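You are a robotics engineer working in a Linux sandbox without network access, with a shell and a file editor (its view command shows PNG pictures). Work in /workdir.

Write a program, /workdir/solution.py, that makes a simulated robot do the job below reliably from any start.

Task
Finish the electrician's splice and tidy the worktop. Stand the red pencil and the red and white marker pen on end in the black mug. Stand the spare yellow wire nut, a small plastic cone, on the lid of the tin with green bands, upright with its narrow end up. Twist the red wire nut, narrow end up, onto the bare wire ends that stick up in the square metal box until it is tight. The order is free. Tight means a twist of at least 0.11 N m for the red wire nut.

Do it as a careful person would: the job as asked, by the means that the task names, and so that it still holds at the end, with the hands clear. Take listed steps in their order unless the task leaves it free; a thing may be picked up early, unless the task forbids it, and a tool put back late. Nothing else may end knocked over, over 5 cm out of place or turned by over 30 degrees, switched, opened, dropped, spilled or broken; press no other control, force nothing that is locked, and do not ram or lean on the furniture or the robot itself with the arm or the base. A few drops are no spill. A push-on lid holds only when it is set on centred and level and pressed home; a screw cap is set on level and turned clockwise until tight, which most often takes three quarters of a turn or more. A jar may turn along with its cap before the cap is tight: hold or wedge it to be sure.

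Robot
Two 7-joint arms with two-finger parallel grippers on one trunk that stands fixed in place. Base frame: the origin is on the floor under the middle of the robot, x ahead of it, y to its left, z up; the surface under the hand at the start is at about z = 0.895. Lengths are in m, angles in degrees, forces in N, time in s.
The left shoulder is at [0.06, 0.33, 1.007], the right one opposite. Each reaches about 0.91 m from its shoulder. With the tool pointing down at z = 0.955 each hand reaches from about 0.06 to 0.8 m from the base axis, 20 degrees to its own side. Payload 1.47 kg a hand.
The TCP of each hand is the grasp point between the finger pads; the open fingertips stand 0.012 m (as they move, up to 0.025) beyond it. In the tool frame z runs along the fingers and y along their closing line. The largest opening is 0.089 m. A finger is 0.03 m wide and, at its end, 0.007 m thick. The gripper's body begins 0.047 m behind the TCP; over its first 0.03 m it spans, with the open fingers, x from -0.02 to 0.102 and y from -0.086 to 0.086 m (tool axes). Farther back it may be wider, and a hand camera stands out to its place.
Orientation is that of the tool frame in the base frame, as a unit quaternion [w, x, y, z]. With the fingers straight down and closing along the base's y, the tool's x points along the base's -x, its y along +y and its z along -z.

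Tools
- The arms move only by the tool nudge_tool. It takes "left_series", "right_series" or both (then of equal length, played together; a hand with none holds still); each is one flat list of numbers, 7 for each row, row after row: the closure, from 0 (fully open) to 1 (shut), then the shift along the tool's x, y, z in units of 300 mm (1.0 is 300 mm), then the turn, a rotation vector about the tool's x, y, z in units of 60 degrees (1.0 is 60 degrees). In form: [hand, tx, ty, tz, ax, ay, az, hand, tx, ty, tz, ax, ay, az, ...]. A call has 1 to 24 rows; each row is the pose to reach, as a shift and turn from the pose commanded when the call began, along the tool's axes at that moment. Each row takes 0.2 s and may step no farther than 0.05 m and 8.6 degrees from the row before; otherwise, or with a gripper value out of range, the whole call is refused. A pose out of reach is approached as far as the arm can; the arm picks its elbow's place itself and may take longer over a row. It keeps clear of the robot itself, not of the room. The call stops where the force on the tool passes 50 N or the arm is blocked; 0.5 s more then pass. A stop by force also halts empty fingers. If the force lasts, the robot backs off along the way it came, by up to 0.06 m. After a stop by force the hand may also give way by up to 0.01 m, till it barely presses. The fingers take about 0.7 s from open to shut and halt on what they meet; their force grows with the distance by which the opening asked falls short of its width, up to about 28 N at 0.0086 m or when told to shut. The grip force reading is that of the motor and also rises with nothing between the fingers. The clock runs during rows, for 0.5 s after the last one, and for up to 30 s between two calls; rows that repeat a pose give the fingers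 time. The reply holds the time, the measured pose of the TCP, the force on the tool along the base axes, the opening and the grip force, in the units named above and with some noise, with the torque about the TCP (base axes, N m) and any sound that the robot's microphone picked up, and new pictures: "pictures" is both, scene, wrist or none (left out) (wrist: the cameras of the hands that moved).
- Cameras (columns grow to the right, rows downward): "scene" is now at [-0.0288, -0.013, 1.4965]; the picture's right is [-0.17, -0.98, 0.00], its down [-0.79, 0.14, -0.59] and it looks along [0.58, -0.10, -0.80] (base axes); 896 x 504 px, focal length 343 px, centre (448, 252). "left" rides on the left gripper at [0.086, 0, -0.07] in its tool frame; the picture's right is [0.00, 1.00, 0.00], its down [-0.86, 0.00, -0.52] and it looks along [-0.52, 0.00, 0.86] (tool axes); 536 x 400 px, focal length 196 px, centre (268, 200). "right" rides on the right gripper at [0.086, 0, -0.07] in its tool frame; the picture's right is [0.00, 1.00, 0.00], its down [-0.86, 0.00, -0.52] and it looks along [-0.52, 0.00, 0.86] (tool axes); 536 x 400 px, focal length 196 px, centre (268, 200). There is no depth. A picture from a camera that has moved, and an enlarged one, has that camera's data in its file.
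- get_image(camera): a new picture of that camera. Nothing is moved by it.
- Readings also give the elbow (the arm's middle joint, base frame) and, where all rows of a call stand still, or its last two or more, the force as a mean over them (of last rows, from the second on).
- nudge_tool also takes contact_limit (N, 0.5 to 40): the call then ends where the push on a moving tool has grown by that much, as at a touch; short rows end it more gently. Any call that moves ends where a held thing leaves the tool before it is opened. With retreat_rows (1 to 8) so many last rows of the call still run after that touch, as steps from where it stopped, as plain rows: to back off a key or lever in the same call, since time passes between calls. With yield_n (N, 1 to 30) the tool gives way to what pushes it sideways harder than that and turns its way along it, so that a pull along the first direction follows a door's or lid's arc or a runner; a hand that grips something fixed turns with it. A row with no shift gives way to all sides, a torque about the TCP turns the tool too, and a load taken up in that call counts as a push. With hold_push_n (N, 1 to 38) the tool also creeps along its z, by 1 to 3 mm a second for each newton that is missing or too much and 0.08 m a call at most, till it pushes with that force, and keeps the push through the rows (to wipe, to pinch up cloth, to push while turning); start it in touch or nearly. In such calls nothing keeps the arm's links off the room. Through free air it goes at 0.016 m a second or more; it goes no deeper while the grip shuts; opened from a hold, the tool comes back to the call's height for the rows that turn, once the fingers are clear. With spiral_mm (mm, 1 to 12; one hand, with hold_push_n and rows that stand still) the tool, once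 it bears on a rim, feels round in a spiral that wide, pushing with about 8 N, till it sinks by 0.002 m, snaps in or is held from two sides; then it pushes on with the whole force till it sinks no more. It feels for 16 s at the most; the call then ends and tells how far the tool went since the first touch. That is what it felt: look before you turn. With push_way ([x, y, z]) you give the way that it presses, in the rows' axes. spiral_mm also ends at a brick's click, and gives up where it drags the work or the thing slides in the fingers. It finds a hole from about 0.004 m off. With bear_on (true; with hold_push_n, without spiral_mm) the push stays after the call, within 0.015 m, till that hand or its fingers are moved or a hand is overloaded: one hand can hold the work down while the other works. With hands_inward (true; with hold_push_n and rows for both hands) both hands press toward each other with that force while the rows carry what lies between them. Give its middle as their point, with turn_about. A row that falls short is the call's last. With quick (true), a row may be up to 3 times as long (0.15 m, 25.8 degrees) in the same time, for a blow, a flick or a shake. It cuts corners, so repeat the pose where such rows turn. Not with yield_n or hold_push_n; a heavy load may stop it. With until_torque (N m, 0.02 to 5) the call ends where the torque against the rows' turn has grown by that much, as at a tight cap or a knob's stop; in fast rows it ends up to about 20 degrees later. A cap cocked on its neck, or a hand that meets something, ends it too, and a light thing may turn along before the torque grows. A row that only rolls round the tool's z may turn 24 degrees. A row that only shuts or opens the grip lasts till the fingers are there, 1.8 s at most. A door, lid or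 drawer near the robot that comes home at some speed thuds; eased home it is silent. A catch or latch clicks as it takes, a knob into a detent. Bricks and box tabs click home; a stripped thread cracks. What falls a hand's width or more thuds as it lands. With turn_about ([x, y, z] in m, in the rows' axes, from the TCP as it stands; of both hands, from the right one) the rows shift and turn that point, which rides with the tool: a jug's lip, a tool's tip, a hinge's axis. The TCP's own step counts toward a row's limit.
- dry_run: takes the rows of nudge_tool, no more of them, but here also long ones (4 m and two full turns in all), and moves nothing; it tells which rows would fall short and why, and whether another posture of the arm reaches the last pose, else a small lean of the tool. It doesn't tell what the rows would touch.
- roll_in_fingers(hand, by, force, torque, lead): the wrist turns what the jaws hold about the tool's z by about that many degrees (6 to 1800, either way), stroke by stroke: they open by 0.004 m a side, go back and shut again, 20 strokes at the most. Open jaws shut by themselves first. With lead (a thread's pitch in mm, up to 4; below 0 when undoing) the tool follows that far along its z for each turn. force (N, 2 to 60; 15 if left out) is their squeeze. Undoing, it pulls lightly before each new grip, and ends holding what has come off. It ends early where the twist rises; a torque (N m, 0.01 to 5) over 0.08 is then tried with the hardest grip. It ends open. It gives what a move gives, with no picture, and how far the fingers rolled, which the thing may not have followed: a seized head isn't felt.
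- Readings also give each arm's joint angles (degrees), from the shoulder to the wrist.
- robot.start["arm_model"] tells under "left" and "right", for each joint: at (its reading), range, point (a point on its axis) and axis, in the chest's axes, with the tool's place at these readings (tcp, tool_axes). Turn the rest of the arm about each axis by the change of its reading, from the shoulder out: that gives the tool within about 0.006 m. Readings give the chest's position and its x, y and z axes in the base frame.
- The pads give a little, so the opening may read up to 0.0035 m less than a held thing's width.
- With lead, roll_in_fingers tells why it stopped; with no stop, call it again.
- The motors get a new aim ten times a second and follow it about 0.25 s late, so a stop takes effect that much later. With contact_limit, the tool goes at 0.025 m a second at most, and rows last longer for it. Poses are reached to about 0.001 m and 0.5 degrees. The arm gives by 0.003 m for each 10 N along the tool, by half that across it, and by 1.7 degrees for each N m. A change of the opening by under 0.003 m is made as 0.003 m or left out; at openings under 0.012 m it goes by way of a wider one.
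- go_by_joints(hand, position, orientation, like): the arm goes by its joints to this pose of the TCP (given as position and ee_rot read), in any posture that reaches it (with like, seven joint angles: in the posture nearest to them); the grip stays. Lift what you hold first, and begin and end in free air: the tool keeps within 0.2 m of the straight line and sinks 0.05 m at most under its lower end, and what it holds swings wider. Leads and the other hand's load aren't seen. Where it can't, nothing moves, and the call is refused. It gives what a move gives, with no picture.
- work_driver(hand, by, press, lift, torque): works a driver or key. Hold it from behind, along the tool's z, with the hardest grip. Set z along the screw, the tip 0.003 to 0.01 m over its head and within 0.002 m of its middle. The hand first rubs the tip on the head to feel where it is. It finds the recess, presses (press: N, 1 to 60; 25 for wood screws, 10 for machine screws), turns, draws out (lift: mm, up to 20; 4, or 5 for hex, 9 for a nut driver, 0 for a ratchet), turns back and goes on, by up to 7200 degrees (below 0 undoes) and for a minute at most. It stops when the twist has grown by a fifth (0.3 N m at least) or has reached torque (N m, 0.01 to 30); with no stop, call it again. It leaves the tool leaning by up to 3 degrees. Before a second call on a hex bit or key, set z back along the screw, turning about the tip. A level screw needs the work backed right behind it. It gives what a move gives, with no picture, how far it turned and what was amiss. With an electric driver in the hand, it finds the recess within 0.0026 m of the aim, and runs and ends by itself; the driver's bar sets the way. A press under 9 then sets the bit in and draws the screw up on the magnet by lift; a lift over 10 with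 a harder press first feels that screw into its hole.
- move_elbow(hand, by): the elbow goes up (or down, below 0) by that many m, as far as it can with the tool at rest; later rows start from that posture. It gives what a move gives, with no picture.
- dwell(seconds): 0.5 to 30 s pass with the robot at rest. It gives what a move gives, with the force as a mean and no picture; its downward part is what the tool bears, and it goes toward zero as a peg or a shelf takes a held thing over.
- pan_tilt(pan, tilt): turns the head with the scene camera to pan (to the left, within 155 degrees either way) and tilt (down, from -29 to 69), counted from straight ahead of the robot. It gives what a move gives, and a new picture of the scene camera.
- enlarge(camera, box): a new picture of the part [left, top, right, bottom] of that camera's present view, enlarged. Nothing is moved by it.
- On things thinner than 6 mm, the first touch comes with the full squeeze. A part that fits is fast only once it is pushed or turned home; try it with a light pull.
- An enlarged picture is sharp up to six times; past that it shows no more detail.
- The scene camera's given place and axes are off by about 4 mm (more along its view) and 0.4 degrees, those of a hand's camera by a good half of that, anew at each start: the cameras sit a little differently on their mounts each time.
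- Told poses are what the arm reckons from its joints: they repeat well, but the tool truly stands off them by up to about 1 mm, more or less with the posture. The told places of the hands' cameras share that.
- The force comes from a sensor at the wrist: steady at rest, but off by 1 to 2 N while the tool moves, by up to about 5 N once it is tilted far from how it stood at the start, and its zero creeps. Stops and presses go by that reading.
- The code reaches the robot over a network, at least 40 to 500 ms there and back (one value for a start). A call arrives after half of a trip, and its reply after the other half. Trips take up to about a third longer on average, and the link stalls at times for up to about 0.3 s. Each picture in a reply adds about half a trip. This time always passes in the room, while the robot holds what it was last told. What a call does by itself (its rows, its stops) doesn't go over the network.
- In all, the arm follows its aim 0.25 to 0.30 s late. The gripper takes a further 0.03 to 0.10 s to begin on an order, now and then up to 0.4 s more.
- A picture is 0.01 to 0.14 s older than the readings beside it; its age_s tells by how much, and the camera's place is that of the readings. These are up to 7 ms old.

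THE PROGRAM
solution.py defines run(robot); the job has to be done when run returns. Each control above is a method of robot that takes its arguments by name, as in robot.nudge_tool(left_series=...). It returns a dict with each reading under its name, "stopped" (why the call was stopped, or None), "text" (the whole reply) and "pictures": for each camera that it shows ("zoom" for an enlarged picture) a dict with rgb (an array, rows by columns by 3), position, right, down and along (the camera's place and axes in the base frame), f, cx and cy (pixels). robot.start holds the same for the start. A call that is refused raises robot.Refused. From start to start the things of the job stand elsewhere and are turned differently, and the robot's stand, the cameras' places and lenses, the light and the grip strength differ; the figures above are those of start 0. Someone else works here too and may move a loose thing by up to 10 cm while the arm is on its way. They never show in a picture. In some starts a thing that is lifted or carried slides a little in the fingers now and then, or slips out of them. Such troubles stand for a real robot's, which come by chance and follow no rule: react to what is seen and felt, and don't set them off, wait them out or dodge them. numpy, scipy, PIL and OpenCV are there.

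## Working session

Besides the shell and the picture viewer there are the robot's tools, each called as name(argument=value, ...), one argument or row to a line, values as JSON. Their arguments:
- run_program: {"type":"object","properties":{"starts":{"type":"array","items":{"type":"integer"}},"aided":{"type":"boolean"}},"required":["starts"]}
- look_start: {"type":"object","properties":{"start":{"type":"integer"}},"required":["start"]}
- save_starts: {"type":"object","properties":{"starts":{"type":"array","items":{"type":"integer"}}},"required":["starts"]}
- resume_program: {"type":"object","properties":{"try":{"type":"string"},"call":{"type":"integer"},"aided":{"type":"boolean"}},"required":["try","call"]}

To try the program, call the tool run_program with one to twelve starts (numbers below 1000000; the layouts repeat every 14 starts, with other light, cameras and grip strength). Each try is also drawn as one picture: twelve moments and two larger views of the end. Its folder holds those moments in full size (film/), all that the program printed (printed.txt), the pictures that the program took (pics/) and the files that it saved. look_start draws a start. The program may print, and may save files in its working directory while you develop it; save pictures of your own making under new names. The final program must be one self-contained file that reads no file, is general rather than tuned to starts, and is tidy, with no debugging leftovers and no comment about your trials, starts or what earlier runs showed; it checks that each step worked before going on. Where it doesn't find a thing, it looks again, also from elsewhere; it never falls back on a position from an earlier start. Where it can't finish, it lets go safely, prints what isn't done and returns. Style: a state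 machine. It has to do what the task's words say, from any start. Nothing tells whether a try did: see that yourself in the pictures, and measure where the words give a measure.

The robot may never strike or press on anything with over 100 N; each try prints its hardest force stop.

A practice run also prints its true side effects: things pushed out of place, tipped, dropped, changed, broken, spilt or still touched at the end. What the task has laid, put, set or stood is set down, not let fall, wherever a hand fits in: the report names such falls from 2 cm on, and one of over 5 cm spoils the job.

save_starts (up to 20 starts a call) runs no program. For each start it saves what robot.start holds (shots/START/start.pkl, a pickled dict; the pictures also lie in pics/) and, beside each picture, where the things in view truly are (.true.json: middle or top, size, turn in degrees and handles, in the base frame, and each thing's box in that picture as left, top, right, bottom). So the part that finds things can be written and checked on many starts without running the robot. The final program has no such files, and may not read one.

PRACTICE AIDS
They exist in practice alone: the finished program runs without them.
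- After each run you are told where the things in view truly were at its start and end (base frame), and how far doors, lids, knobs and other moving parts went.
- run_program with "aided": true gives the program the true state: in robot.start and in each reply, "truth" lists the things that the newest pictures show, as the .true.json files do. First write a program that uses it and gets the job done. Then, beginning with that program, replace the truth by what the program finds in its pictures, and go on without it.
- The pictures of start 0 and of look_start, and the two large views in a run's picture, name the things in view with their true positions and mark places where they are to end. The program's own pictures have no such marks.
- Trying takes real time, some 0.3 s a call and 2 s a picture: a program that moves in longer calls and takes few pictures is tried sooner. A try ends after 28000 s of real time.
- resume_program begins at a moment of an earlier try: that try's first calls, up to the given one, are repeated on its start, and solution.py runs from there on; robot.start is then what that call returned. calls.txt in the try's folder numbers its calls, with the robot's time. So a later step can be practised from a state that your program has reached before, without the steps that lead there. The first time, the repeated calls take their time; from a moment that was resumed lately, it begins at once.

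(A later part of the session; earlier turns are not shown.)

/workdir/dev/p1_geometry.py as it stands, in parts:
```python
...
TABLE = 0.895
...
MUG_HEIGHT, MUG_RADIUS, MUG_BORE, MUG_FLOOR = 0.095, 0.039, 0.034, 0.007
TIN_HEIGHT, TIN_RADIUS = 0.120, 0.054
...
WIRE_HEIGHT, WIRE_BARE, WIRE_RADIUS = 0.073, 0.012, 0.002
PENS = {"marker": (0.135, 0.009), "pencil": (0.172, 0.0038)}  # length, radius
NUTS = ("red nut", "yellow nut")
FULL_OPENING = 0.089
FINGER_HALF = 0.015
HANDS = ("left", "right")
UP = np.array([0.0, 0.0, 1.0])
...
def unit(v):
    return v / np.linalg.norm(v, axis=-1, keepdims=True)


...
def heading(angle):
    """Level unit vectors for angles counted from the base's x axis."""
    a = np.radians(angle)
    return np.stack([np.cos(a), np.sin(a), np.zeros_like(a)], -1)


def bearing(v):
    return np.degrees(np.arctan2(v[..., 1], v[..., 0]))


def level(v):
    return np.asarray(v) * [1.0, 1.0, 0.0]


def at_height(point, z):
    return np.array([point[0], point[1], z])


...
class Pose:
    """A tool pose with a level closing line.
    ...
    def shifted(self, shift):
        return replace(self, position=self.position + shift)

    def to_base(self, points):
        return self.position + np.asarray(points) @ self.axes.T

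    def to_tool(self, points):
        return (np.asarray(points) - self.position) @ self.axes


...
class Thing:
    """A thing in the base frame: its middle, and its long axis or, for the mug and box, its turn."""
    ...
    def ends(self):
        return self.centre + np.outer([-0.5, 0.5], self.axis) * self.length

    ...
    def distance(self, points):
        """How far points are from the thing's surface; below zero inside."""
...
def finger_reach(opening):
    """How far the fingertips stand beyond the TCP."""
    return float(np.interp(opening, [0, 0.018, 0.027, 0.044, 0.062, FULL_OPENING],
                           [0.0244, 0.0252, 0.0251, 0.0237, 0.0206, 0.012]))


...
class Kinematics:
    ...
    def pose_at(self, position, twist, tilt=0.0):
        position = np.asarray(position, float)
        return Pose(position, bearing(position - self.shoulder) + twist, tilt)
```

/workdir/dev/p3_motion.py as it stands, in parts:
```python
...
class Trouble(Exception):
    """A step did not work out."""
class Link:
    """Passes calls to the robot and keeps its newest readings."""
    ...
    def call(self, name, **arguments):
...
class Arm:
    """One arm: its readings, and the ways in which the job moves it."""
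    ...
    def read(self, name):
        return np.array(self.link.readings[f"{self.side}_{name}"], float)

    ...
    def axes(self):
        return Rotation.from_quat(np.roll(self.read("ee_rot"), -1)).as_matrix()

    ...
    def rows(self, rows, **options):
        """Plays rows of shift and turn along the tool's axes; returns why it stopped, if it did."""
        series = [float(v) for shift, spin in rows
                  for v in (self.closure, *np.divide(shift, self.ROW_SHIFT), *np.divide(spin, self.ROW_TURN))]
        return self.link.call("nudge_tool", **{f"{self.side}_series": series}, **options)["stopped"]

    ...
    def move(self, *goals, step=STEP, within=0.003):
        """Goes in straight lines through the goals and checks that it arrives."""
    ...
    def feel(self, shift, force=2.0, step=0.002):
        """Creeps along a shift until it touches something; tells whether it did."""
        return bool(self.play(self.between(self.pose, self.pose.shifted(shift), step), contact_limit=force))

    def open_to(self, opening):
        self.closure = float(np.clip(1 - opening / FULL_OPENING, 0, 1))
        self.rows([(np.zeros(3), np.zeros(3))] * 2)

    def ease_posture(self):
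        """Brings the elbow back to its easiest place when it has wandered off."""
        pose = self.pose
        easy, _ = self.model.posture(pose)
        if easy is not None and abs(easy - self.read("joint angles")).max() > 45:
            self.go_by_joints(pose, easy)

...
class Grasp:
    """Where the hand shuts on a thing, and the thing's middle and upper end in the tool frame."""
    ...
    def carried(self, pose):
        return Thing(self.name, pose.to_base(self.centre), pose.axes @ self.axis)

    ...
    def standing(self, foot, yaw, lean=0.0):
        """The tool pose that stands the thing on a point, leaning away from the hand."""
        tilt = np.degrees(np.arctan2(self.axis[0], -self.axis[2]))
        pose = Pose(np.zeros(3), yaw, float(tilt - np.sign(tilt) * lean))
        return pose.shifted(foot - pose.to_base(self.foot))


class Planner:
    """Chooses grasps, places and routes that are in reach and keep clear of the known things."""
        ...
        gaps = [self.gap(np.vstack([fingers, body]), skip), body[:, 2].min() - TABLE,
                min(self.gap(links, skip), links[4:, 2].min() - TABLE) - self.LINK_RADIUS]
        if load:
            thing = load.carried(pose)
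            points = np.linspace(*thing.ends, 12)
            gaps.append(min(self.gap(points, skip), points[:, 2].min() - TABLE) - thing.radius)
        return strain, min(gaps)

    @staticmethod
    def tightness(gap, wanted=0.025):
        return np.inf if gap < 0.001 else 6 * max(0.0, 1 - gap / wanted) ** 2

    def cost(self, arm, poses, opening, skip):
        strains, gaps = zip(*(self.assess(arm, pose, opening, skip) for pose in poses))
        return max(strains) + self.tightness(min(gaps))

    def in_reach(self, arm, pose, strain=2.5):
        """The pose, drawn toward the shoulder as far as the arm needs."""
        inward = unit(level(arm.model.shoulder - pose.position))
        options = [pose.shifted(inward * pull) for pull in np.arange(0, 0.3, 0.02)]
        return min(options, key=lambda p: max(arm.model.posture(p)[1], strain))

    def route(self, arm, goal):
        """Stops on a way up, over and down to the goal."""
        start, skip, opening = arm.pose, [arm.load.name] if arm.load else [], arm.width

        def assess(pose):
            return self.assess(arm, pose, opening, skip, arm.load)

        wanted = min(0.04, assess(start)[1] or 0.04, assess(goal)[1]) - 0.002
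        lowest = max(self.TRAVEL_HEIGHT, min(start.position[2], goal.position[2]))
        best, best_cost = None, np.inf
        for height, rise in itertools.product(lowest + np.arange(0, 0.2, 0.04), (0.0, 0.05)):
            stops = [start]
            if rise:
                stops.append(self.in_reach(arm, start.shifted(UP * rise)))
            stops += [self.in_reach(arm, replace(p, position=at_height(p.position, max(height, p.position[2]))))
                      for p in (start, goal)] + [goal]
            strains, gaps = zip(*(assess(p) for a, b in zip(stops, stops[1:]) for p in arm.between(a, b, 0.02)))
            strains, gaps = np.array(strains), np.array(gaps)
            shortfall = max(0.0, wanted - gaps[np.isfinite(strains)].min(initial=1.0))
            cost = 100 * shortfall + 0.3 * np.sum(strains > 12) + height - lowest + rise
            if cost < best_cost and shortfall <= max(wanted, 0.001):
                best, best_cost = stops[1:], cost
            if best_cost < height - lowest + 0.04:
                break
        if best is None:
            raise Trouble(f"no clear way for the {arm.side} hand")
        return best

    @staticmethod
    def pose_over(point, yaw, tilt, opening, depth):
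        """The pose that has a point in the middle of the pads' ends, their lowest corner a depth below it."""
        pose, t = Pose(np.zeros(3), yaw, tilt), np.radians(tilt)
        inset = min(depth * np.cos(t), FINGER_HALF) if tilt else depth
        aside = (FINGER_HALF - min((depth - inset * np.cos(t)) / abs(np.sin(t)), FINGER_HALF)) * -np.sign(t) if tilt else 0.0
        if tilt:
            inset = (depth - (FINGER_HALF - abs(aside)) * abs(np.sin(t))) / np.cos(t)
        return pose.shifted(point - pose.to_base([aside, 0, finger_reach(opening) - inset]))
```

```bash
cd /workdir; python3 - <<'EOF'
s=open('dev/p3_motion.py').read()
i=s.index('    @staticmethod\n    def pose_over')
s=s[:i]+'''    @staticmethod
    def grasp(thing, point, yaw, tilt, opening, axis):
        """The grasp that has a point of the thing in the middle of what the pads cover at its height."""
        clear = 0.005 if thing.name in NUTS and thing.upright else 0.0
        depth = point[2] - max(TABLE, thing.ends[:, 2].min() - (0 if thing.upright else thing.radius)) - clear
        side, t = np.sign(tilt) or 1.0, np.radians(max(abs(tilt), 0.01))
        middle = (min(depth / np.tan(t), 2 * FINGER_HALF / np.cos(t) - depth * np.tan(t)) - depth * np.tan(t)) / 2
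        corner = point - side * middle * heading(yaw) - depth * UP
        pose = Pose(np.zeros(3), yaw, tilt)
        pose = pose.shifted(corner - pose.to_base([-side * FINGER_HALF, 0, finger_reach(opening)]))
        return Grasp(thing.name, pose, opening, pose.to_tool(thing.centre), axis @ pose.axes)

    def grasps(self, arm, thing, tilts):
        """The possible grasps of a standing nut, or of a lying thing that is to be stood on end, best first."""
        opening, found = 2 * thing.radius + 0.022, []
        if thing.name in NUTS and thing.upright:
            found = [self.grasp(thing, thing.centre, yaw, tilt, opening, UP)
                     for yaw in range(0, 360, 15) for tilt in tilts]
        else:
            for axis in (thing.axis, -thing.axis) if thing.name in PENS else (thing.axis,):
                point = thing.centre + axis * {"marker": 0.046, "pencil": 0.056}.get(thing.name, -0.003)
                found += [self.grasp(thing, point, float(bearing(-axis * np.sign(tilt))), tilt, opening, axis)
                          for tilt in tilts]
        for grasp in found:
            grasp.cost = (grasp.pose.tilt / 35) ** 2 + self.cost(arm, [grasp.pose, hover(grasp.pose)], opening, [thing.name])
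        return sorted((g for g in found if np.isfinite(g.cost)), key=lambda g: g.cost)

    def stand(self, arm, grasp, foot, skip, rise=0.04):
        """The best pose, and its cost, that stands the held thing upright on a point."""
        poses = [grasp.standing(foot, yaw) for yaw in range(0, 360, 15)]
        costs = [self.cost(arm, [p, p.shifted(UP * rise)], grasp.opening, [grasp.name, *skip]) for p in poses]
        return poses[int(np.argmin(costs))], min(costs)

    def into_mug(self, arm, grasp, rough=False):
        """The best poses above and in the mug for the held pen, and their cost."""
        mug, skip = self.things["mug"], [grasp.name]
        floor = at_height(mug.centre, TABLE + MUG_FLOOR)
        inside = [t for n, t in self.things.items() if n in PENS and n != grasp.name and mug_holds(mug, t)]
        top = max([TABLE + MUG_HEIGHT] + [t.ends[:, 2].max() for t in inside]) + 0.025
        offsets = [np.zeros(3)]
        if inside and not rough:
            offsets += [r * heading(a) for r in (0.01, 0.018) for a in range(0, 360, 20)]
        best = (None, None, np.inf)
        for yaw, lean in itertools.product(range(0, 360, 30 if rough else 10), (0, 8, 16)):
            pose = grasp.standing(floor, yaw, lean)
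            axis = pose.axes @ grasp.axis
            shaft = floor - level(axis) * MUG_HEIGHT / 2 + np.outer(np.linspace(0, top - floor[2], 20), axis)
            room = [min(t.distance(shaft + o).min() for t in [mug, *inside]) for o in offsets]
            pose = pose.shifted(shaft[0] + offsets[int(np.argmax(room))] - floor)
            above = pose.shifted(axis * (top - floor[2]) / axis[2])
            cost = 0.0 if rough else 100 * max(0.0, 0.022 - max(room) + grasp.carried(pose).radius)
            if cost < best[2]:
                cost += self.cost(arm, [pose, above], grasp.opening, skip) + (pose.tilt / 70) ** 4
            if cost < best[2]:
                best = (above, pose, cost)
        return best


def hover(pose, height=0.045):
    return pose.shifted(UP * height)


def mug_holds(mug, pen):
    return abs(pen.axis[2]) > 0.7 and np.linalg.norm(level(pen.centre - mug.centre)) < MUG_RADIUS
'''
open('dev/p3_motion.py','w').write(s)
EOF
cat > dev/p2_camera.py <<'EOF'


# ------------------------------------------------------------------ cameras

class Picture:
    """A picture with the pinhole camera that took it."""

    def __init__(self, data):
        self.rgb = np.asarray(data["rgb"])
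        self.position = np.array(data["position"], float)
        self.axes = unit(np.array([data["right"], data["down"], data["along"]], float))
        self.focal, self.centre = float(data["f"]), np.array([data["cx"], data["cy"]], float)
        self.size = np.array(self.rgb.shape[1::-1])

    def project(self, points):
        local = (np.asarray(points) - self.position) @ self.axes.T
        return self.centre + self.focal * local[..., :2] / np.maximum(local[..., 2:], 1e-3)

    def rays(self, pixels):
        flat = (np.asarray(pixels, float) - self.centre) / self.focal
        return flat @ self.axes[:2] + self.axes[2]

    def hit(self, pixels, z):
        """Where the rays of pixels meet a level plane."""
        rays = self.rays(pixels)
        return self.position + rays * ((z - self.position[2]) / np.minimum(rays[..., 2:], -1e-6))

    def scale(self, point):
        """Pixels for each metre at a point."""
        return self.focal / max(float((point - self.position) @ self.axes[2]), 1e-3)

    def shows(self, points, border=0.0):
        pixels = self.project(points)
        return ((pixels >= border) & (pixels <= self.size - border)).all(-1)


class Cameras:
    """Takes whole and enlarged pictures with the head and hand cameras."""

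    MOST_ZOOM = 6.0

    def __init__(self, link, arms):
        self.link, self.arms = link, arms
        self.views = {name: Picture(data) for name, data in link.readings["pictures"].items()}
        self.mounts = {side: (self.views[side].axes @ arm.axes,
                              (self.views[side].position - arm.read("position")) @ arm.axes)
                       for side, arm in arms.items()}

    def view(self, camera):
        """The camera as it stands now; its pixels may be old."""
        view = self.views[camera]
        if camera in self.arms:
            arm, (axes, position) = self.arms[camera], self.mounts[camera]
            view.axes, view.position = axes @ arm.axes.T, arm.read("position") + arm.axes @ position
        return view

    def whole(self, camera):
        return Picture(self.link.call("get_image", camera=camera)["pictures"][camera])

    def turn_head(self, pan, tilt):
        data = self.link.call("pan_tilt", pan=float(pan), tilt=float(tilt))["pictures"]["scene"]
        self.views["scene"] = Picture(data)
        return Picture(data)

    def close_up(self, camera, points, margin):
        """An enlarged picture that shows the points and a margin around them."""
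        view, points = self.view(camera), np.atleast_2d(points)
        pixels, border = view.project(points), margin * view.scale(points.mean(0))
        low, high = pixels.min(0) - border, pixels.max(0) + border
        half = view.size / 2 * np.clip(((high - low) / view.size).max(), 1 / self.MOST_ZOOM, 1)
        if (half >= 0.45 * view.size).all():
            return self.whole(camera)
        middle = np.clip((low + high) / 2, half, view.size - half)
        box = np.round([*(middle - half), *(middle + half)]).astype(int).tolist()
        return Picture(self.link.call("enlarge", camera=camera, box=box)["pictures"]["zoom"])
EOF
cat > dev/rec.py <<'EOF'


# ---- development recorder
import pickle, json, sys
NAMES={'pencil':'pencil','marker pen':'marker','yellow wire nut':'yellow nut','red wire nut':'red nut','enamel tin':'tin','junction box':'box','mug2':'mug'}
class Rec:
    def __init__(s,robot):
        s.r=robot; s.start=robot.start; s.Refused=robot.Refused; s.n=0; s.truth={}; s.pics=[]; s.tag=''; s.last=robot.start; s.note(robot.start,'start')
    def note(s,rep,name):
        for t in rep.get('truth',[]) or []:
            if t['name'] in NAMES: s.truth[NAMES[t['name']]]=dict(t,at=s.n)
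        if 't' in rep: s.last=rep
        for c,p in (rep.get('pictures') or {}).items():
            d={k:v for k,v in p.items() if k!='rgb'}; d['png']=cv2.imencode('.png',np.asarray(p['rgb'])[...,::-1])[1].tobytes()
            s.pics.append(dict(cam=c,src=getattr(s,'src',c),n=s.n,tag=s.tag,data=d,truth=dict(s.truth),read={k:v for k,v in s.last.items() if k.startswith(('left_','right_'))}))
        extra=[k for k in rep if 'sound' in k or 'heard' in k]
        if extra: print('  [%d] sound'%s.n,{k:rep[k] for k in extra})
    def __getattr__(s,name):
        f=getattr(s.r,name)
        def g(**kw):
            s.src=kw.get('camera','scene')
            rep=f(**kw); s.n+=1; s.note(rep,name); return rep
        return g
    def save(s): pickle.dump(s.pics,open('rec.pkl','wb'))
def true_thing(name,t):
    c=np.array(t.get('centre',t.get('top')),float)
    if name in PENS:
        a=heading(t['yaw'])*np.cos(np.radians(t['tilt']))+UP*np.sin(np.radians(t['tilt']))
        return Thing(name,c,a)
    if name in NUTS: return Thing(name,c)
    return Thing(name,at_height(c,TABLE),yaw=t['yaw'])
EOF
cat > dev/aided1.py <<'EOF'
def run(robot):
    np.set_printoptions(precision=4,suppress=True,linewidth=200)
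    rec=Rec(robot)
    try: job(rec)
    except Trouble as e: print('TROUBLE',e)
    finally: rec.save()
def job(rec):
    link=Link(rec); arms={h:Arm(link,h) for h in HANDS}; cams=Cameras(link,arms)
    things={}; plan=Planner(things)
    def update(tag):
        for n,t in rec.truth.items():
            new=true_thing(n,t)
            if any(a.load and a.load.name==n for a in arms.values()): continue
            if n in things and np.linalg.norm(things[n].centre-new.centre)>0.003: print('  MOVED',tag,rec.n,n,things[n].centre,'->',new.centre,t['yaw'],t.get('tilt'))
            if n in things and n in PENS and abs(things[n].axis[2])>0.5: continue
            things[n]=new
    def log(tag,arm):
        update(tag); s=''
        if arm.load:
            t=rec.truth[arm.load.name]; s=f"off {(arm.pose.to_tool(t['centre'])-arm.load.centre)*1000} yaw {t['yaw']} tilt {t['tilt']} age {rec.n-t['at']}"
        print(f"{tag} [{rec.n}] t{link.readings['t']} q{arm.read('joint angles').round()} w{arm.width} F{arm.read('contact_force')}",s)
    def travel(arm,goal):
        arm.move(*plan.route(arm,goal)); arm.ease_posture()
    def park(arm):
        s=1 if arm.side=='left' else -1
        travel(arm,Pose(np.array([0.3,s*0.55,1.22]),-s*20.0,0.0))
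    def shot(tag,cam,pts,margin):
        rec.tag=tag; return cams.close_up(cam,pts,margin)
    def look(arm,name):
        t=things[name]
        pose=plan.in_reach(arm,arm.model.pose_at(at_height(t.centre,TABLE+0.2)+unit(level(arm.model.shoulder-t.centre))*0.03,0,15))
        travel(arm,pose); log('look '+name,arm)
        rec.tag='look '+name; cams.whole(arm.side); update('look'); t=things[name]
        if name in PENS: shot('look '+name,arm.side,t.ends,0.03)
        elif name in NUTS: shot('look '+name,arm.side,t.centre,0.04)
        else: shot('look '+name,arm.side,[t.centre,t.centre+UP*0.1],0.07)
    def pick(arm,name,choose):
        for _ in range(3):
            g=choose(); arm.open_to(g.opening); before=things[name].centre
            print('grasp',name,g.pose,g.cost)
            travel(arm,hover(g.pose)); log('hover',arm)
            t=things[name]
            shot('hover '+name,arm.side,t.ends,0.03); update('hover')
            if np.linalg.norm(things[name].centre-before)<0.003: break
        if name in PENS:
            arm.move(hover(g.pose,0.008),step=0.02,within=0.001); print('touch',arm.feel(-UP*0.014),(arm.pose.position-g.pose.position)*1000)
        else: arm.move(g.pose,step=0.02,within=0.0004)
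        arm.open_to(0); arm.load=g; log('shut',arm)
        shot('shut '+name,arm.side,g.carried(arm.pose).ends,0.015)
        arm.move(hover(g.pose),step=0.02); log('lifted',arm)
        shot('lifted '+name,arm.side,g.carried(arm.pose).ends,0.015)
        if arm.width<0.003: raise Trouble('lost')
        return g
    for a in arms.values(): park(a); log('park',a)
    rec.tag='survey'; cams.turn_head(0,46)
    for y in (0.4,0.03,-0.34): shot('survey','scene',[[0.42,y,TABLE],[0.72,y,TABLE+0.05]],0.04)
    for a in HANDS: cams.whole(a)
    update('survey')
    L,R=arms['left'],arms['right']
    # red nut
    look(L,'box'); look(L,'red nut')
    g=pick(L,'red nut',lambda:plan.grasps(L,things['red nut'],[0])[0])
    for tw in (-90,90):
        foot=at_height(things['box'].centre,TABLE+WIRE_HEIGHT)
        p=g.standing(foot+UP*0.035,bearing(foot-L.model.shoulder)+tw); travel(L,p); log('over wire',L)
        shot('wire','left',foot,0.03)
    shot('held red nut','left',g.carried(L.pose).ends,0.015)
    foot=at_height(things['box'].centre,TABLE+WIRE_HEIGHT)
    p=g.standing(foot+UP*0.004,bearing(foot-L.model.shoulder)+130); L.move(hover(p,0.03)); L.move(p,step=0.015,within=0.0004); log('at wire',L)
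    print('touch',L.feel(-UP*0.02,3),L.pose.to_base(g.foot)); log('on wire',L)
    z0=L.pose.position[2]; total=0; done=False
    for stroke in range(5):
        p=L.pose
        st=L.rows([(np.zeros(3),[0,0,12.0*k]) for k in range(1,21)] if stroke<0 else [(np.zeros(3),[0,0,10.0*k]) for k in range(1,18)],hold_push_n=10,until_torque=0.14)
        turned=(p.yaw-L.pose.yaw+20)%360-20; total+=turned
        print('stroke',turned,total,(z0-L.pose.position[2])*1000,L.read('torque')[2],st,rec.truth['red nut']['yaw'],rec.truth['box']['yaw'])
        if st:
            for k in range(4):
                L.rows([(np.zeros(3),[0,0,6.0])]*3,hold_push_n=12); print('  more',L.read('torque')[2],rec.truth['red nut']['yaw'],rec.truth['box']['yaw'])
            done=True
        L.open_to(0.027); L.load=None
        if done: break
        q=L.pose; L.move(replace(q,position=at_height(p.position,q.position[2]),yaw=p.yaw,tilt=0),within=0.0005); L.open_to(0)
    L.move(hover(L.pose,0.05)); shot('on wire','left',foot,0.03); log('red done',L)
    park(L)
    # yellow nut
    look(R,'tin'); look(R,'yellow nut')
    def choose():
        gs=plan.grasps(R,things['yellow nut'],[0,15,30,-15])
        return gs[0]
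    g=pick(R,'yellow nut',choose)
    for _ in range(2):
        p,c=plan.stand(R,g,at_height(things['tin'].centre,TABLE+TIN_HEIGHT),['tin']); print('stand',p,c)
        travel(R,hover(p,0.06)); log('over tin',R); shot('over tin','right',at_height(things['tin'].centre,TABLE+TIN_HEIGHT),0.07)
    R.move(hover(p,0.01),step=0.02); print('touch',R.feel(-UP*0.02),R.pose.to_base(g.foot)); log('on tin',R)
    R.open_to(0.035); R.load=None; R.move(hover(R.pose,0.05),step=0.02); shot('on tin','right',at_height(things['tin'].centre,TABLE+TIN_HEIGHT),0.04); log('yellow done',R)
    park(R)
    for name in PENS:
        look(L,'mug'); look(L,name)
        def choose():
            gs=plan.grasps(L,things[name],[-20,-10,10,20,30])
            if not gs: raise Trouble('no grasp')
            cs=[g.cost+plan.into_mug(L,g,True)[2] for g in gs]; print([(g.pose.tilt,round(g.cost,1),round(c,1)) for g,c in zip(gs,cs)])
            return gs[int(np.argmin(cs))]
        g=pick(L,name,choose)
        for _ in range(2):
            above,p,c=plan.into_mug(L,g); print('into',p,c)
            travel(L,above); log('over mug',L)
            shot('over mug '+name,'scene',[things['mug'].centre,L.pose.position],0.05); update('mug')
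        cams.whole('left')
        axis=p.axes@g.axis
        L.move(p.shifted(axis*0.02),step=0.015); print('touch',L.feel(-axis*0.035),L.pose.to_base(g.foot)); log('in mug',L)
        L.open_to(g.opening); L.load=None; log('released',L)
        things[name]=g.carried(L.pose)
        L.move(L.pose.shifted(UP*0.04-L.pose.axes[:,2]*0.04),step=0.02); print(rec.truth[name])
        t=rec.truth[name]; c=np.array(t['centre']); d=level(c-things['mug'].centre)
        things[name]=replace(things[name],centre=c,axis=unit(unit(d)*0.4+UP))
    look(L,'mug')
    park(L)
    for n in ('mug','box','tin'): shot('end '+n,'scene',[things[n].centre,things[n].centre+UP*0.15],0.06)
EOF
cat dev/p1_geometry.py dev/p2_camera.py dev/p3_motion.py dev/rec.py dev/aided1.py > solution.py
```

```text
(no output)
```

run_program(
  starts=[0],
  aided=true,
)

```text
start 0: the program crashed; ended at 259 s after 161 calls; force stops 0; side effects: none; picture: runs/008_start0/film.png
truly, at the start (base frame, m): pencil middle [0.384, -0.253, 0.899], turned -108.0 degrees; mug2 top [0.496, 0.421, 0.902], turned 103.0 degrees; marker pen middle [0.456, 0.223, 0.904], turned 70.0 degrees; yellow wire nut middle [0.51, -0.395, 0.908], turned -92.0 degrees; enamel tin middle [0.63, -0.475, 0.955], turned -28.0 degrees; junction box middle [0.593, 0.02, 0.925], turned -161.0 degrees; red wire nut middle [0.47, 0.05, 0.908], turned 180.0 degrees
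truly, at the end (base frame, m): pencil middle [0.483, 0.435, 0.973], turned -64.0 degrees; mug2 top [0.496, 0.421, 0.902], turned 103.0 degrees; marker pen middle [0.516, 0.428, 0.968], turned -158.0 degrees; yellow wire nut middle [0.584, -0.405, 1.028], turned 162.0 degrees; enamel tin middle [0.585, -0.405, 0.955], turned -27.0 degrees; junction box middle [0.593, 0.019, 0.925], turned -161.0 degrees; spare mug middle [0.492, 0.438, 0.942], turned 103.0 degrees
truly, parts that move: flat battery release tab slides from 0 (shut) to 2 (open) mm: -0 at the start, -0 to -0 on the way, -0 at the end; peninsula end upper drawer slides from 0 (shut) to 434 (open) mm: 0 at the start, 0 to 0 on the way, 0 at the end; driver battery release tab slides from 0 (shut) to 2 (open) mm: -0 at the start, -0 to -0 on the way, -0 at the end; drill battery release tab slides from 0 (shut) to 2 (open) mm: -0 at the start, -0 to -0 on the way, -0 at the end; impact driver direction slider slides from 0 (shut) to 8 (open) mm: 0 at the start, 0 to 0 on the way, 0 at the end; impact driver trigger slides from 0 (shut) to 8 (open) mm: -0 at the start, -0 to -0 on the way, -0 at the end; cordless drill direction slider slides from 0 (shut) to 8 (open) mm: 0 at the start, 0 to 0 on the way, 0 at the end; peninsula middle first door turns from 0 (shut) to 100 (open) degrees: 0 at the start, 0 to 0 on the way, 0 at the end
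cil [132] t217.3 q[58. 21.  4. 74. -2. 71.  1.] w0.0395 F[-0.8 -0.5 -0.3] 
[(10, 0.1, 2.3), (-10, 0.3, 2.6), (20, 0.3, 1.8), (-20, 0.5, 2.1), (30, 0.8, 1.5)]
grasp pencil Pose(position=array([ 0.4018, -0.1982,  0.9243]), yaw=-108.0, tilt=30) 0.773740373254629
hover [136] t222.7 q[ 38.  20.  14.  98.  28.  49. -73.] w0.0296 F[-1.7 -0.7 -0.2] 
touch True [ 0.5863 -0.1251 -0.0518]
shut [140] t228.0 q[ 38.  24.  15. 101.  29.  43. -77.] w0.0076 F[-1.4 -0.6  0.5] off [0.0813 0.3932 0.0733] yaw -109.0 tilt 0 age 0
lifted [142] t229.8 q[ 37.  20.  15.  99.  27.  48. -73.] w0.0072 F[-1.3 -0.8 -0.3] off [0.2146 0.2829 0.6642] yaw -108.0 tilt 6 age 0
into Pose(position=array([0.478 , 0.4168, 1.047 ]), yaw=300, tilt=-44.00000000000001) 2.551716653151199
over mug [145] t237.8 q[ 12.   5.  -8.  80. -39. 117. -67.] w0.0068 F[1.3 1.  0.6] off [ 0.1498  0.7139 -0.3853] yaw -63.0 tilt 75 age 0
into Pose(position=array([0.478 , 0.4168, 1.047 ]), yaw=300, tilt=-44.00000000000001) 2.551716653151199
over mug [147] t240.1 q[ 12.   5.  -8.  80. -39. 118. -67.] w0.0068 F[1.3 1.1 0.6] off [ 0.1791  0.8228 -0.0197] yaw -62.0 tilt 75 age 0
touch True [0.4855 0.4041 0.9027]
in mug [151] t246.5 q[ 13.   8.  -6. 100. -34. 100. -50.] w0.0068 F[1.5 1.3 1. ] off [0.3803 0.9586 0.2447] yaw -63.0 tilt 75 age 0
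  MOVED released 152 pencil [ 0.384 -0.253  0.899] -> [0.483 0.435 0.973] -64.0 59
  MOVED released 152 marker [0.496 0.42  0.97 ] -> [0.516 0.428 0.968] -158.0 102
released [152] t247.7 q[ 13.   8.  -6. 100. -34. 100. -50.] w0.03 F[1.3 1.1 0.6] 
{'name': 'pencil', 'centre': [0.483, 0.435, 0.973], 'size': [0.172, 0.008, 0.008], 'yaw': -64.0, 'tilt': 59, 'foot_top_z': [0.9, 1.046], 'at': 153}
  MOVED look mug 154 marker [0.496 0.42  0.97 ] -> [0.516 0.428 0.968] -158.0 102
look mug [154] t253.8 q[ -0. -24.  -9. 124.  -5.  66.   4.] w0.03 F[ 0.1 -0.5 -0.6] 
  MOVED look 155 marker [0.496 0.42  0.97 ] -> [0.516 0.428 0.968] -158.0 102
Traceback (most recent call last):
  File "solution.py", line 646, in run
    finally: rec.save()
             ~~~~~~~~^^
  File "solution.py", line 633, in save
    def save(s): pickle.dump(s.pics,open('rec.pkl','wb'))
                 ~~~~~~~~~~~^^^^^^^^^^^^^^^^^^^^^^^^^^^^^
AttributeError: Can't get local object 'Rec.__getattr__.<locals>.g'
```

```bash
cd /workdir; d=$(ls -d runs/* | tail -1); cut -c1-220 $d/printed.txt | head -70; ls $d
```

```text
park [2] t6.9 q[ -9. -24. -22.  96. -10. 107. -52.] w0.0889 F[-0.2 -0.2 -0.2] 
park [5] t15.9 q[-44. -21.   1.  96.   0. 106. -63.] w0.0889 F[0.1 0.2 0.1] 
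look box [12] t22.4 q[13. 10. 20. 89. -4. 67.  2.] w0.0889 F[-0.7 -0.5 -0.9] 
look red nut [15] t25.0 q[ 13. -16.  19. 116.   6.  64.  -5.] w0.0889 F[-0.5 -0.5 -0.7] 
grasp red nut Pose(position=array([0.47  , 0.05  , 0.9243]), yaw=15, tilt=0) 0.15756103867331522
hover [19] t30.3 q[ 11.   5.  25. 111.  -3.  64.  51.] w0.0369 F[ 0.1 -0.1 -0.3] 
shut [25] t37.1 q[ 11.   8.  24. 115.  -4.  57.  52.] w0.016 F[-0.4  0.   0.1] off [0.4292 0.1032 0.206 ] yaw -180.0 tilt 0 age 0
lifted [27] t38.9 q[ 11.   6.  24. 110.  -3.  65.  52.] w0.016 F[ 0.   0.  -0.1] off [0.8238 0.7427 0.6077] yaw -180.0 tilt 1 age 0
over wire [30] t45.6 q[  7.  34.  38.  65. -20.  87. -80.] w0.016 F[0.1 0.  0.1] off [ 0.8506 -0.2792  0.7086] yaw 45.0 tilt 0 age 0
over wire [33] t53.2 q[23. 30. 11. 66. -6. 84. 93.] w0.0156 F[0.3 0.2 0.1] off [0.3737 0.3311 0.0083] yaw -124.0 tilt 0 age 0
at wire [40] t60.9 q[ 27.  29.   4.  72.  -2.  79. 131.] w0.0156 F[ 0.1  0.1 -0.1] off [ 0.0975 -0.4769 -0.6922] yaw -84.0 tilt 0 age 0
touch True [0.5924 0.02   0.963 ]
on wire [41] t62.6 q[ 27.  29.   4.  73.  -2.  78. 131.] w0.0152 F[ 0.2 -0.4 -4.1] off [ 0.1501 -0.3627  0.0085] yaw -83.0 tilt 0 age 0
stroke 169.9599949769074 169.9599949769074 1.5999999999999348 0.01 None 108.0 -161.0
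stroke 169.86524409413283 339.82523907104024 3.3999999999999586 0.01 None -63.0 -161.0
stroke 170.11676026683736 509.94199933787763 5.199999999999982 0.0 None 127.0 -161.0
stroke 38.33894369706387 548.2809430349415 5.39999999999996 -0.12 stopped in row 5 (left hand): the torque grew by the amount asked; the commanded pose is now the measured one 94.0 -159.0
  more 0.16 90.0 -160.0
  more 0.19 85.0 -160.0
  more 0.25 82.0 -160.0
  more 0.27 81.0 -161.0
  MOVED red done 72 red nut [0.47  0.05  0.908] -> [0.593 0.019 0.97 ] 82.0 0
red done [72] t123.2 q[27. 30.  6. 64. -3. 86. 69.] w0.0274 F[ 0.   0.3 -0.1] 
look tin [75] t133.1 q[-33.   4.  20.  96.  -1.  65.   1.] w0.0889 F[ 0.3 -0.4 -0.3] 
look yellow nut [78] t135.7 q[-33. -24.  20. 122.  10.  66.  -8.] w0.0889 F[ 0.6 -0.5 -0.2] 
grasp yellow nut Pose(position=array([ 0.505 , -0.3963,  0.9273]), yaw=15, tilt=15) 0.19996134860391296
  MOVED hover 82 tin [ 0.63  -0.475  0.895] -> [ 0.584 -0.405  0.895] -27.0 0
hover [82] t140.3 q[-27. -14.  15. 134.  14.  46. -35.] w0.0372 F[ 0.6 -0.5 -0.2] 
shut [88] t147.2 q[-26. -10.  16. 138.  15.  39. -37.] w0.0152 F[ 0.5 -0.3 -0.2] off [ 0.0293 -0.1632 -0.1586] yaw -92.0 tilt 0 age 0
lifted [90] t148.9 q[-26. -14.  15. 134.  14.  46. -35.] w0.0152 F[ 0.5 -0.5 -0.2] off [-0.0738 -0.2051 -0.0624] yaw -92.0 tilt 0 age 0
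stand Pose(position=array([ 0.585 , -0.3998,  1.0473]), yaw=270, tilt=14.999999999999998) 0.05843845622335604
over tin [93] t154.9 q[-30.  12.  34.  83. -22.  89.  94.] w0.0152 F[ 0.2  0.  -0.5] off [ 0.451   0.2314 -0.2274] yaw 163.0 tilt 0 age 0
stand Pose(position=array([ 0.585 , -0.3998,  1.0473]), yaw=270, tilt=14.999999999999998) 0.05843845622335604
over tin [95] t156.7 q[-30.  12.  34.  83. -22.  88.  95.] w0.0152 F[ 0.2 -0.2 -0.3] off [ 0.4529  0.0748 -0.227 ] yaw 162.0 tilt 1 age 0
touch True [ 0.5848 -0.4046  1.0148]
on tin [98] t160.7 q[-30.  11.  33.  93. -21.  79.  96.] w0.0152 F[ 0.  -0.3  0.1] off [ 0.3129  0.7748 -0.1134] yaw 162.0 tilt 0 age 0
  MOVED yellow done 101 yellow nut [ 0.51  -0.395  0.908] -> [ 0.584 -0.405  1.028] 162.0 0
yellow done [101] t163.6 q[-29.  11.  32.  85. -20.  86.  94.] w0.0353 F[ 0.2  0.  -0.4] 
look mug [104] t171.9 q[-43. -27.  25. 124.  14.  67. -12.] w0.0274 F[-0.5  0.4 -0.6] 
look marker [107] t174.7 q[-27. -38.  30. 128.  23.  71. -20.] w0.0274 F[-0.5 -0.4 -0.7] 
[(-10, 0.2, 4.0), (10, 0.2, 3.7), (-20, 0.3, 3.6), (10, 0.4, 3.9), (20, 0.5, 3.4), (30, 1.0, 3.9), (30, 1.2, 4.2), (20, 1.4, 4.4), (-10, 5.6, 9.5)]
grasp marker Pose(position=array([0.4386, 0.1752, 0.9227]), yaw=70.0, tilt=20) 0.46431829643445444
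hover [112] t183.9 q[ 26.  -9.   6. 127. -21.  67. 111.] w0.0403 F[ 0.5  0.6 -0.6] 
touch True [-0.0086  0.0824 -0.0106]
shut [116] t189.0 q[ 25.  -6.   7. 132. -22.  60. 114.] w0.0167 F[0.5 0.3 2.7] off [-0.0488  0.9463  1.2853] yaw 71.0 tilt 0 age 0
lifted [118] t190.7 q[ 25.  -8.   7. 127. -20.  67. 111.] w0.0167 F[ 0.9  0.5 -0.6] off [-0.8364  0.4789  1.3787] yaw 70.0 tilt 1 age 0
into Pose(position=array([0.5024, 0.4386, 1.0203]), yaw=70, tilt=-70.0) 3.054038634503961
over mug [120] t196.2 q[-23.  39. -25.  56.  63. 146.  52.] w0.0167 F[-3.2 -1.7 -0.7] off [-0.3943  1.0928  1.2617] yaw 135.0 tilt 90 age 0
into Pose(position=array([0.5024, 0.4386, 1.0203]), yaw=70, tilt=-70.0) 3.054038634503961
over mug [122] t198.3 q[-23.  39. -25.  56.  63. 146.  52.] w0.0167 F[-3.3 -1.9 -0.8] off [-0.64    0.7614  1.6155] yaw 133.0 tilt 90 age 0
touch True [0.4958 0.4213 0.9025]
in mug [126] t204.1 q[-17.  41. -29.  71.  53. 135.  34.] w0.0167 F[-3.  -1.8  0.1] off [-0.5454  1.0072  1.5904] yaw 107.0 tilt 89 age 0
  MOVED released 127 marker [0.456 0.223 0.904] -> [0.496 0.421 0.97 ] -87.0 91
released [127] t205.5 q[-17.  41. -29.  71.  53. 135.  34.] w0.0395 F[-3.3 -1.8 -0.5] 
{'name': 'marker pen', 'centre': [0.496, 0.42, 0.97], 'size': [0.135, 0.02, 0.018], 'yaw': -155.0, 'tilt': 90, 'foot_top_z': [0.902, 1.037], 'at': 128}
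look mug [129] t212.1 q[ 23. -28. -27. 124. -16.  67.  13.] w0.0395 F[-0.1 -0.1 -0.6] 
look pencil [132] t217.3 q[58. 21.  4. 74. -2. 71.  1.] w0.0395 F[-0.8 -0.5 -0.3] 
[(10, 0.1, 2.3), (-10, 0.3, 2.6), (20, 0.3, 1.8), (-20, 0.5, 2.1), (30, 0.8, 1.5)]
grasp pencil Pose(position=array([ 0.4018, -0.1982,  0.9243]), yaw=-108.0, tilt=30) 0.773740373254629
hover [136] t222.7 q[ 38.  20.  14.  98.  28.  49. -73.] w0.0296 F[-1.7 -0.7 -0.2] 
touch True [ 0.5863 -0.1251 -0.0518]
shut [140] t228.0 q[ 38.  24.  15. 101.  29.  43. -77.] w0.0076 F[-1.4 -0.6  0.5] off [0.0813 0.3932 0.0733] yaw -109.0 tilt 0 age 0
lifted [142] t229.8 q[ 37.  20.  15.  99.  27.  48. -73.] w0.0072 F[-1.3 -0.8 -0.3] off [0.2146 0.2829 0.6642] yaw -108.0 tilt 6 age 0
into Pose(position=array([0.478 , 0.4168, 1.047 ]), yaw=300, tilt=-44.00000000000001) 2.551716653151199
over mug [145] t237.8 q[ 12.   5.  -8.  80. -39. 117. -67.] w0.0068 F[1.3 1.  0.6] off [ 0.1498  0.7139 -0.3853] yaw -63.0 tilt 75 age 0
into Pose(position=array([0.478 , 0.4168, 1.047 ]), yaw=300, tilt=-44.00000000000001) 2.551716653151199
over mug [147] t240.1 q[ 12.   5.  -8.  80. -39. 118. -67.] w0.0068 F[1.3 1.1 0.6] off [ 0.1791  0.8228 -0.0197] yaw -62.0 tilt 75 age 0
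touch True [0.4855 0.4041 0.9027]
in mug [151] t246.5 q[ 13.   8.  -6. 100. -34. 100. -50.] w0.0068 F[1.5 1.3 1. ] off [0.3803 0.9586 0.2447] yaw -63.0 tilt 75 age 0
  MOVED released 152 pencil [ 0.384 -0.253  0.899] -> [0.483 0.435 0.973] -64.0 59
calls.txt
film
film.png
pics
printed.txt
rec.pkl
solution.py
```

View /workdir/runs/008_start0/film.png

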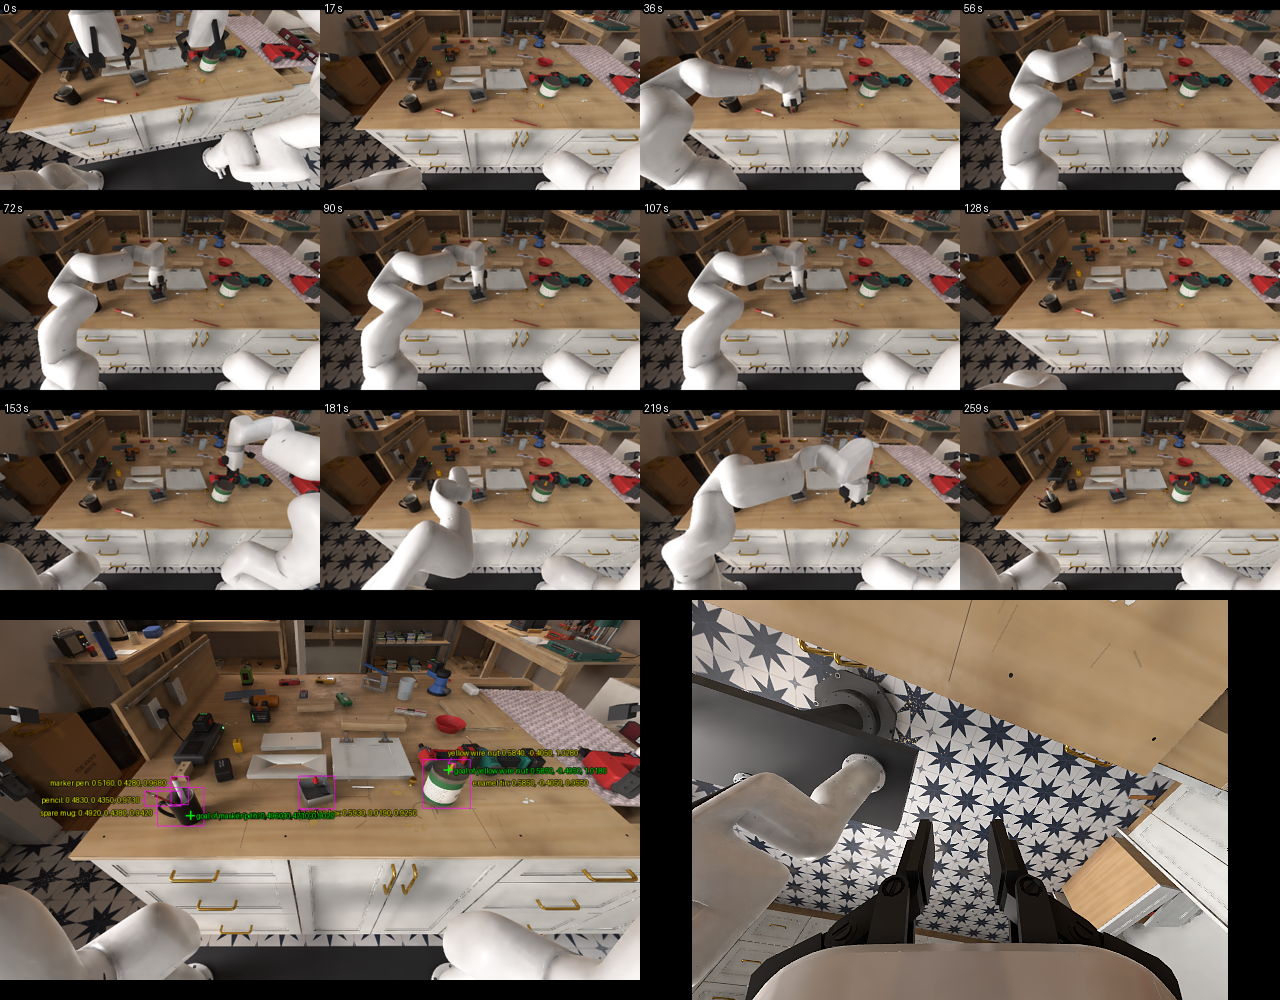

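```bash
cd /workdir; sed -i "s/s.tag=''; s.last/s.tag=''; s.src='start'; s.last/" dev/rec.py; cat dev/p1_geometry.py dev/p2_camera.py dev/p3_motion.py dev/rec.py dev/aided1.py > solution.py
```

```text
(no output)
```

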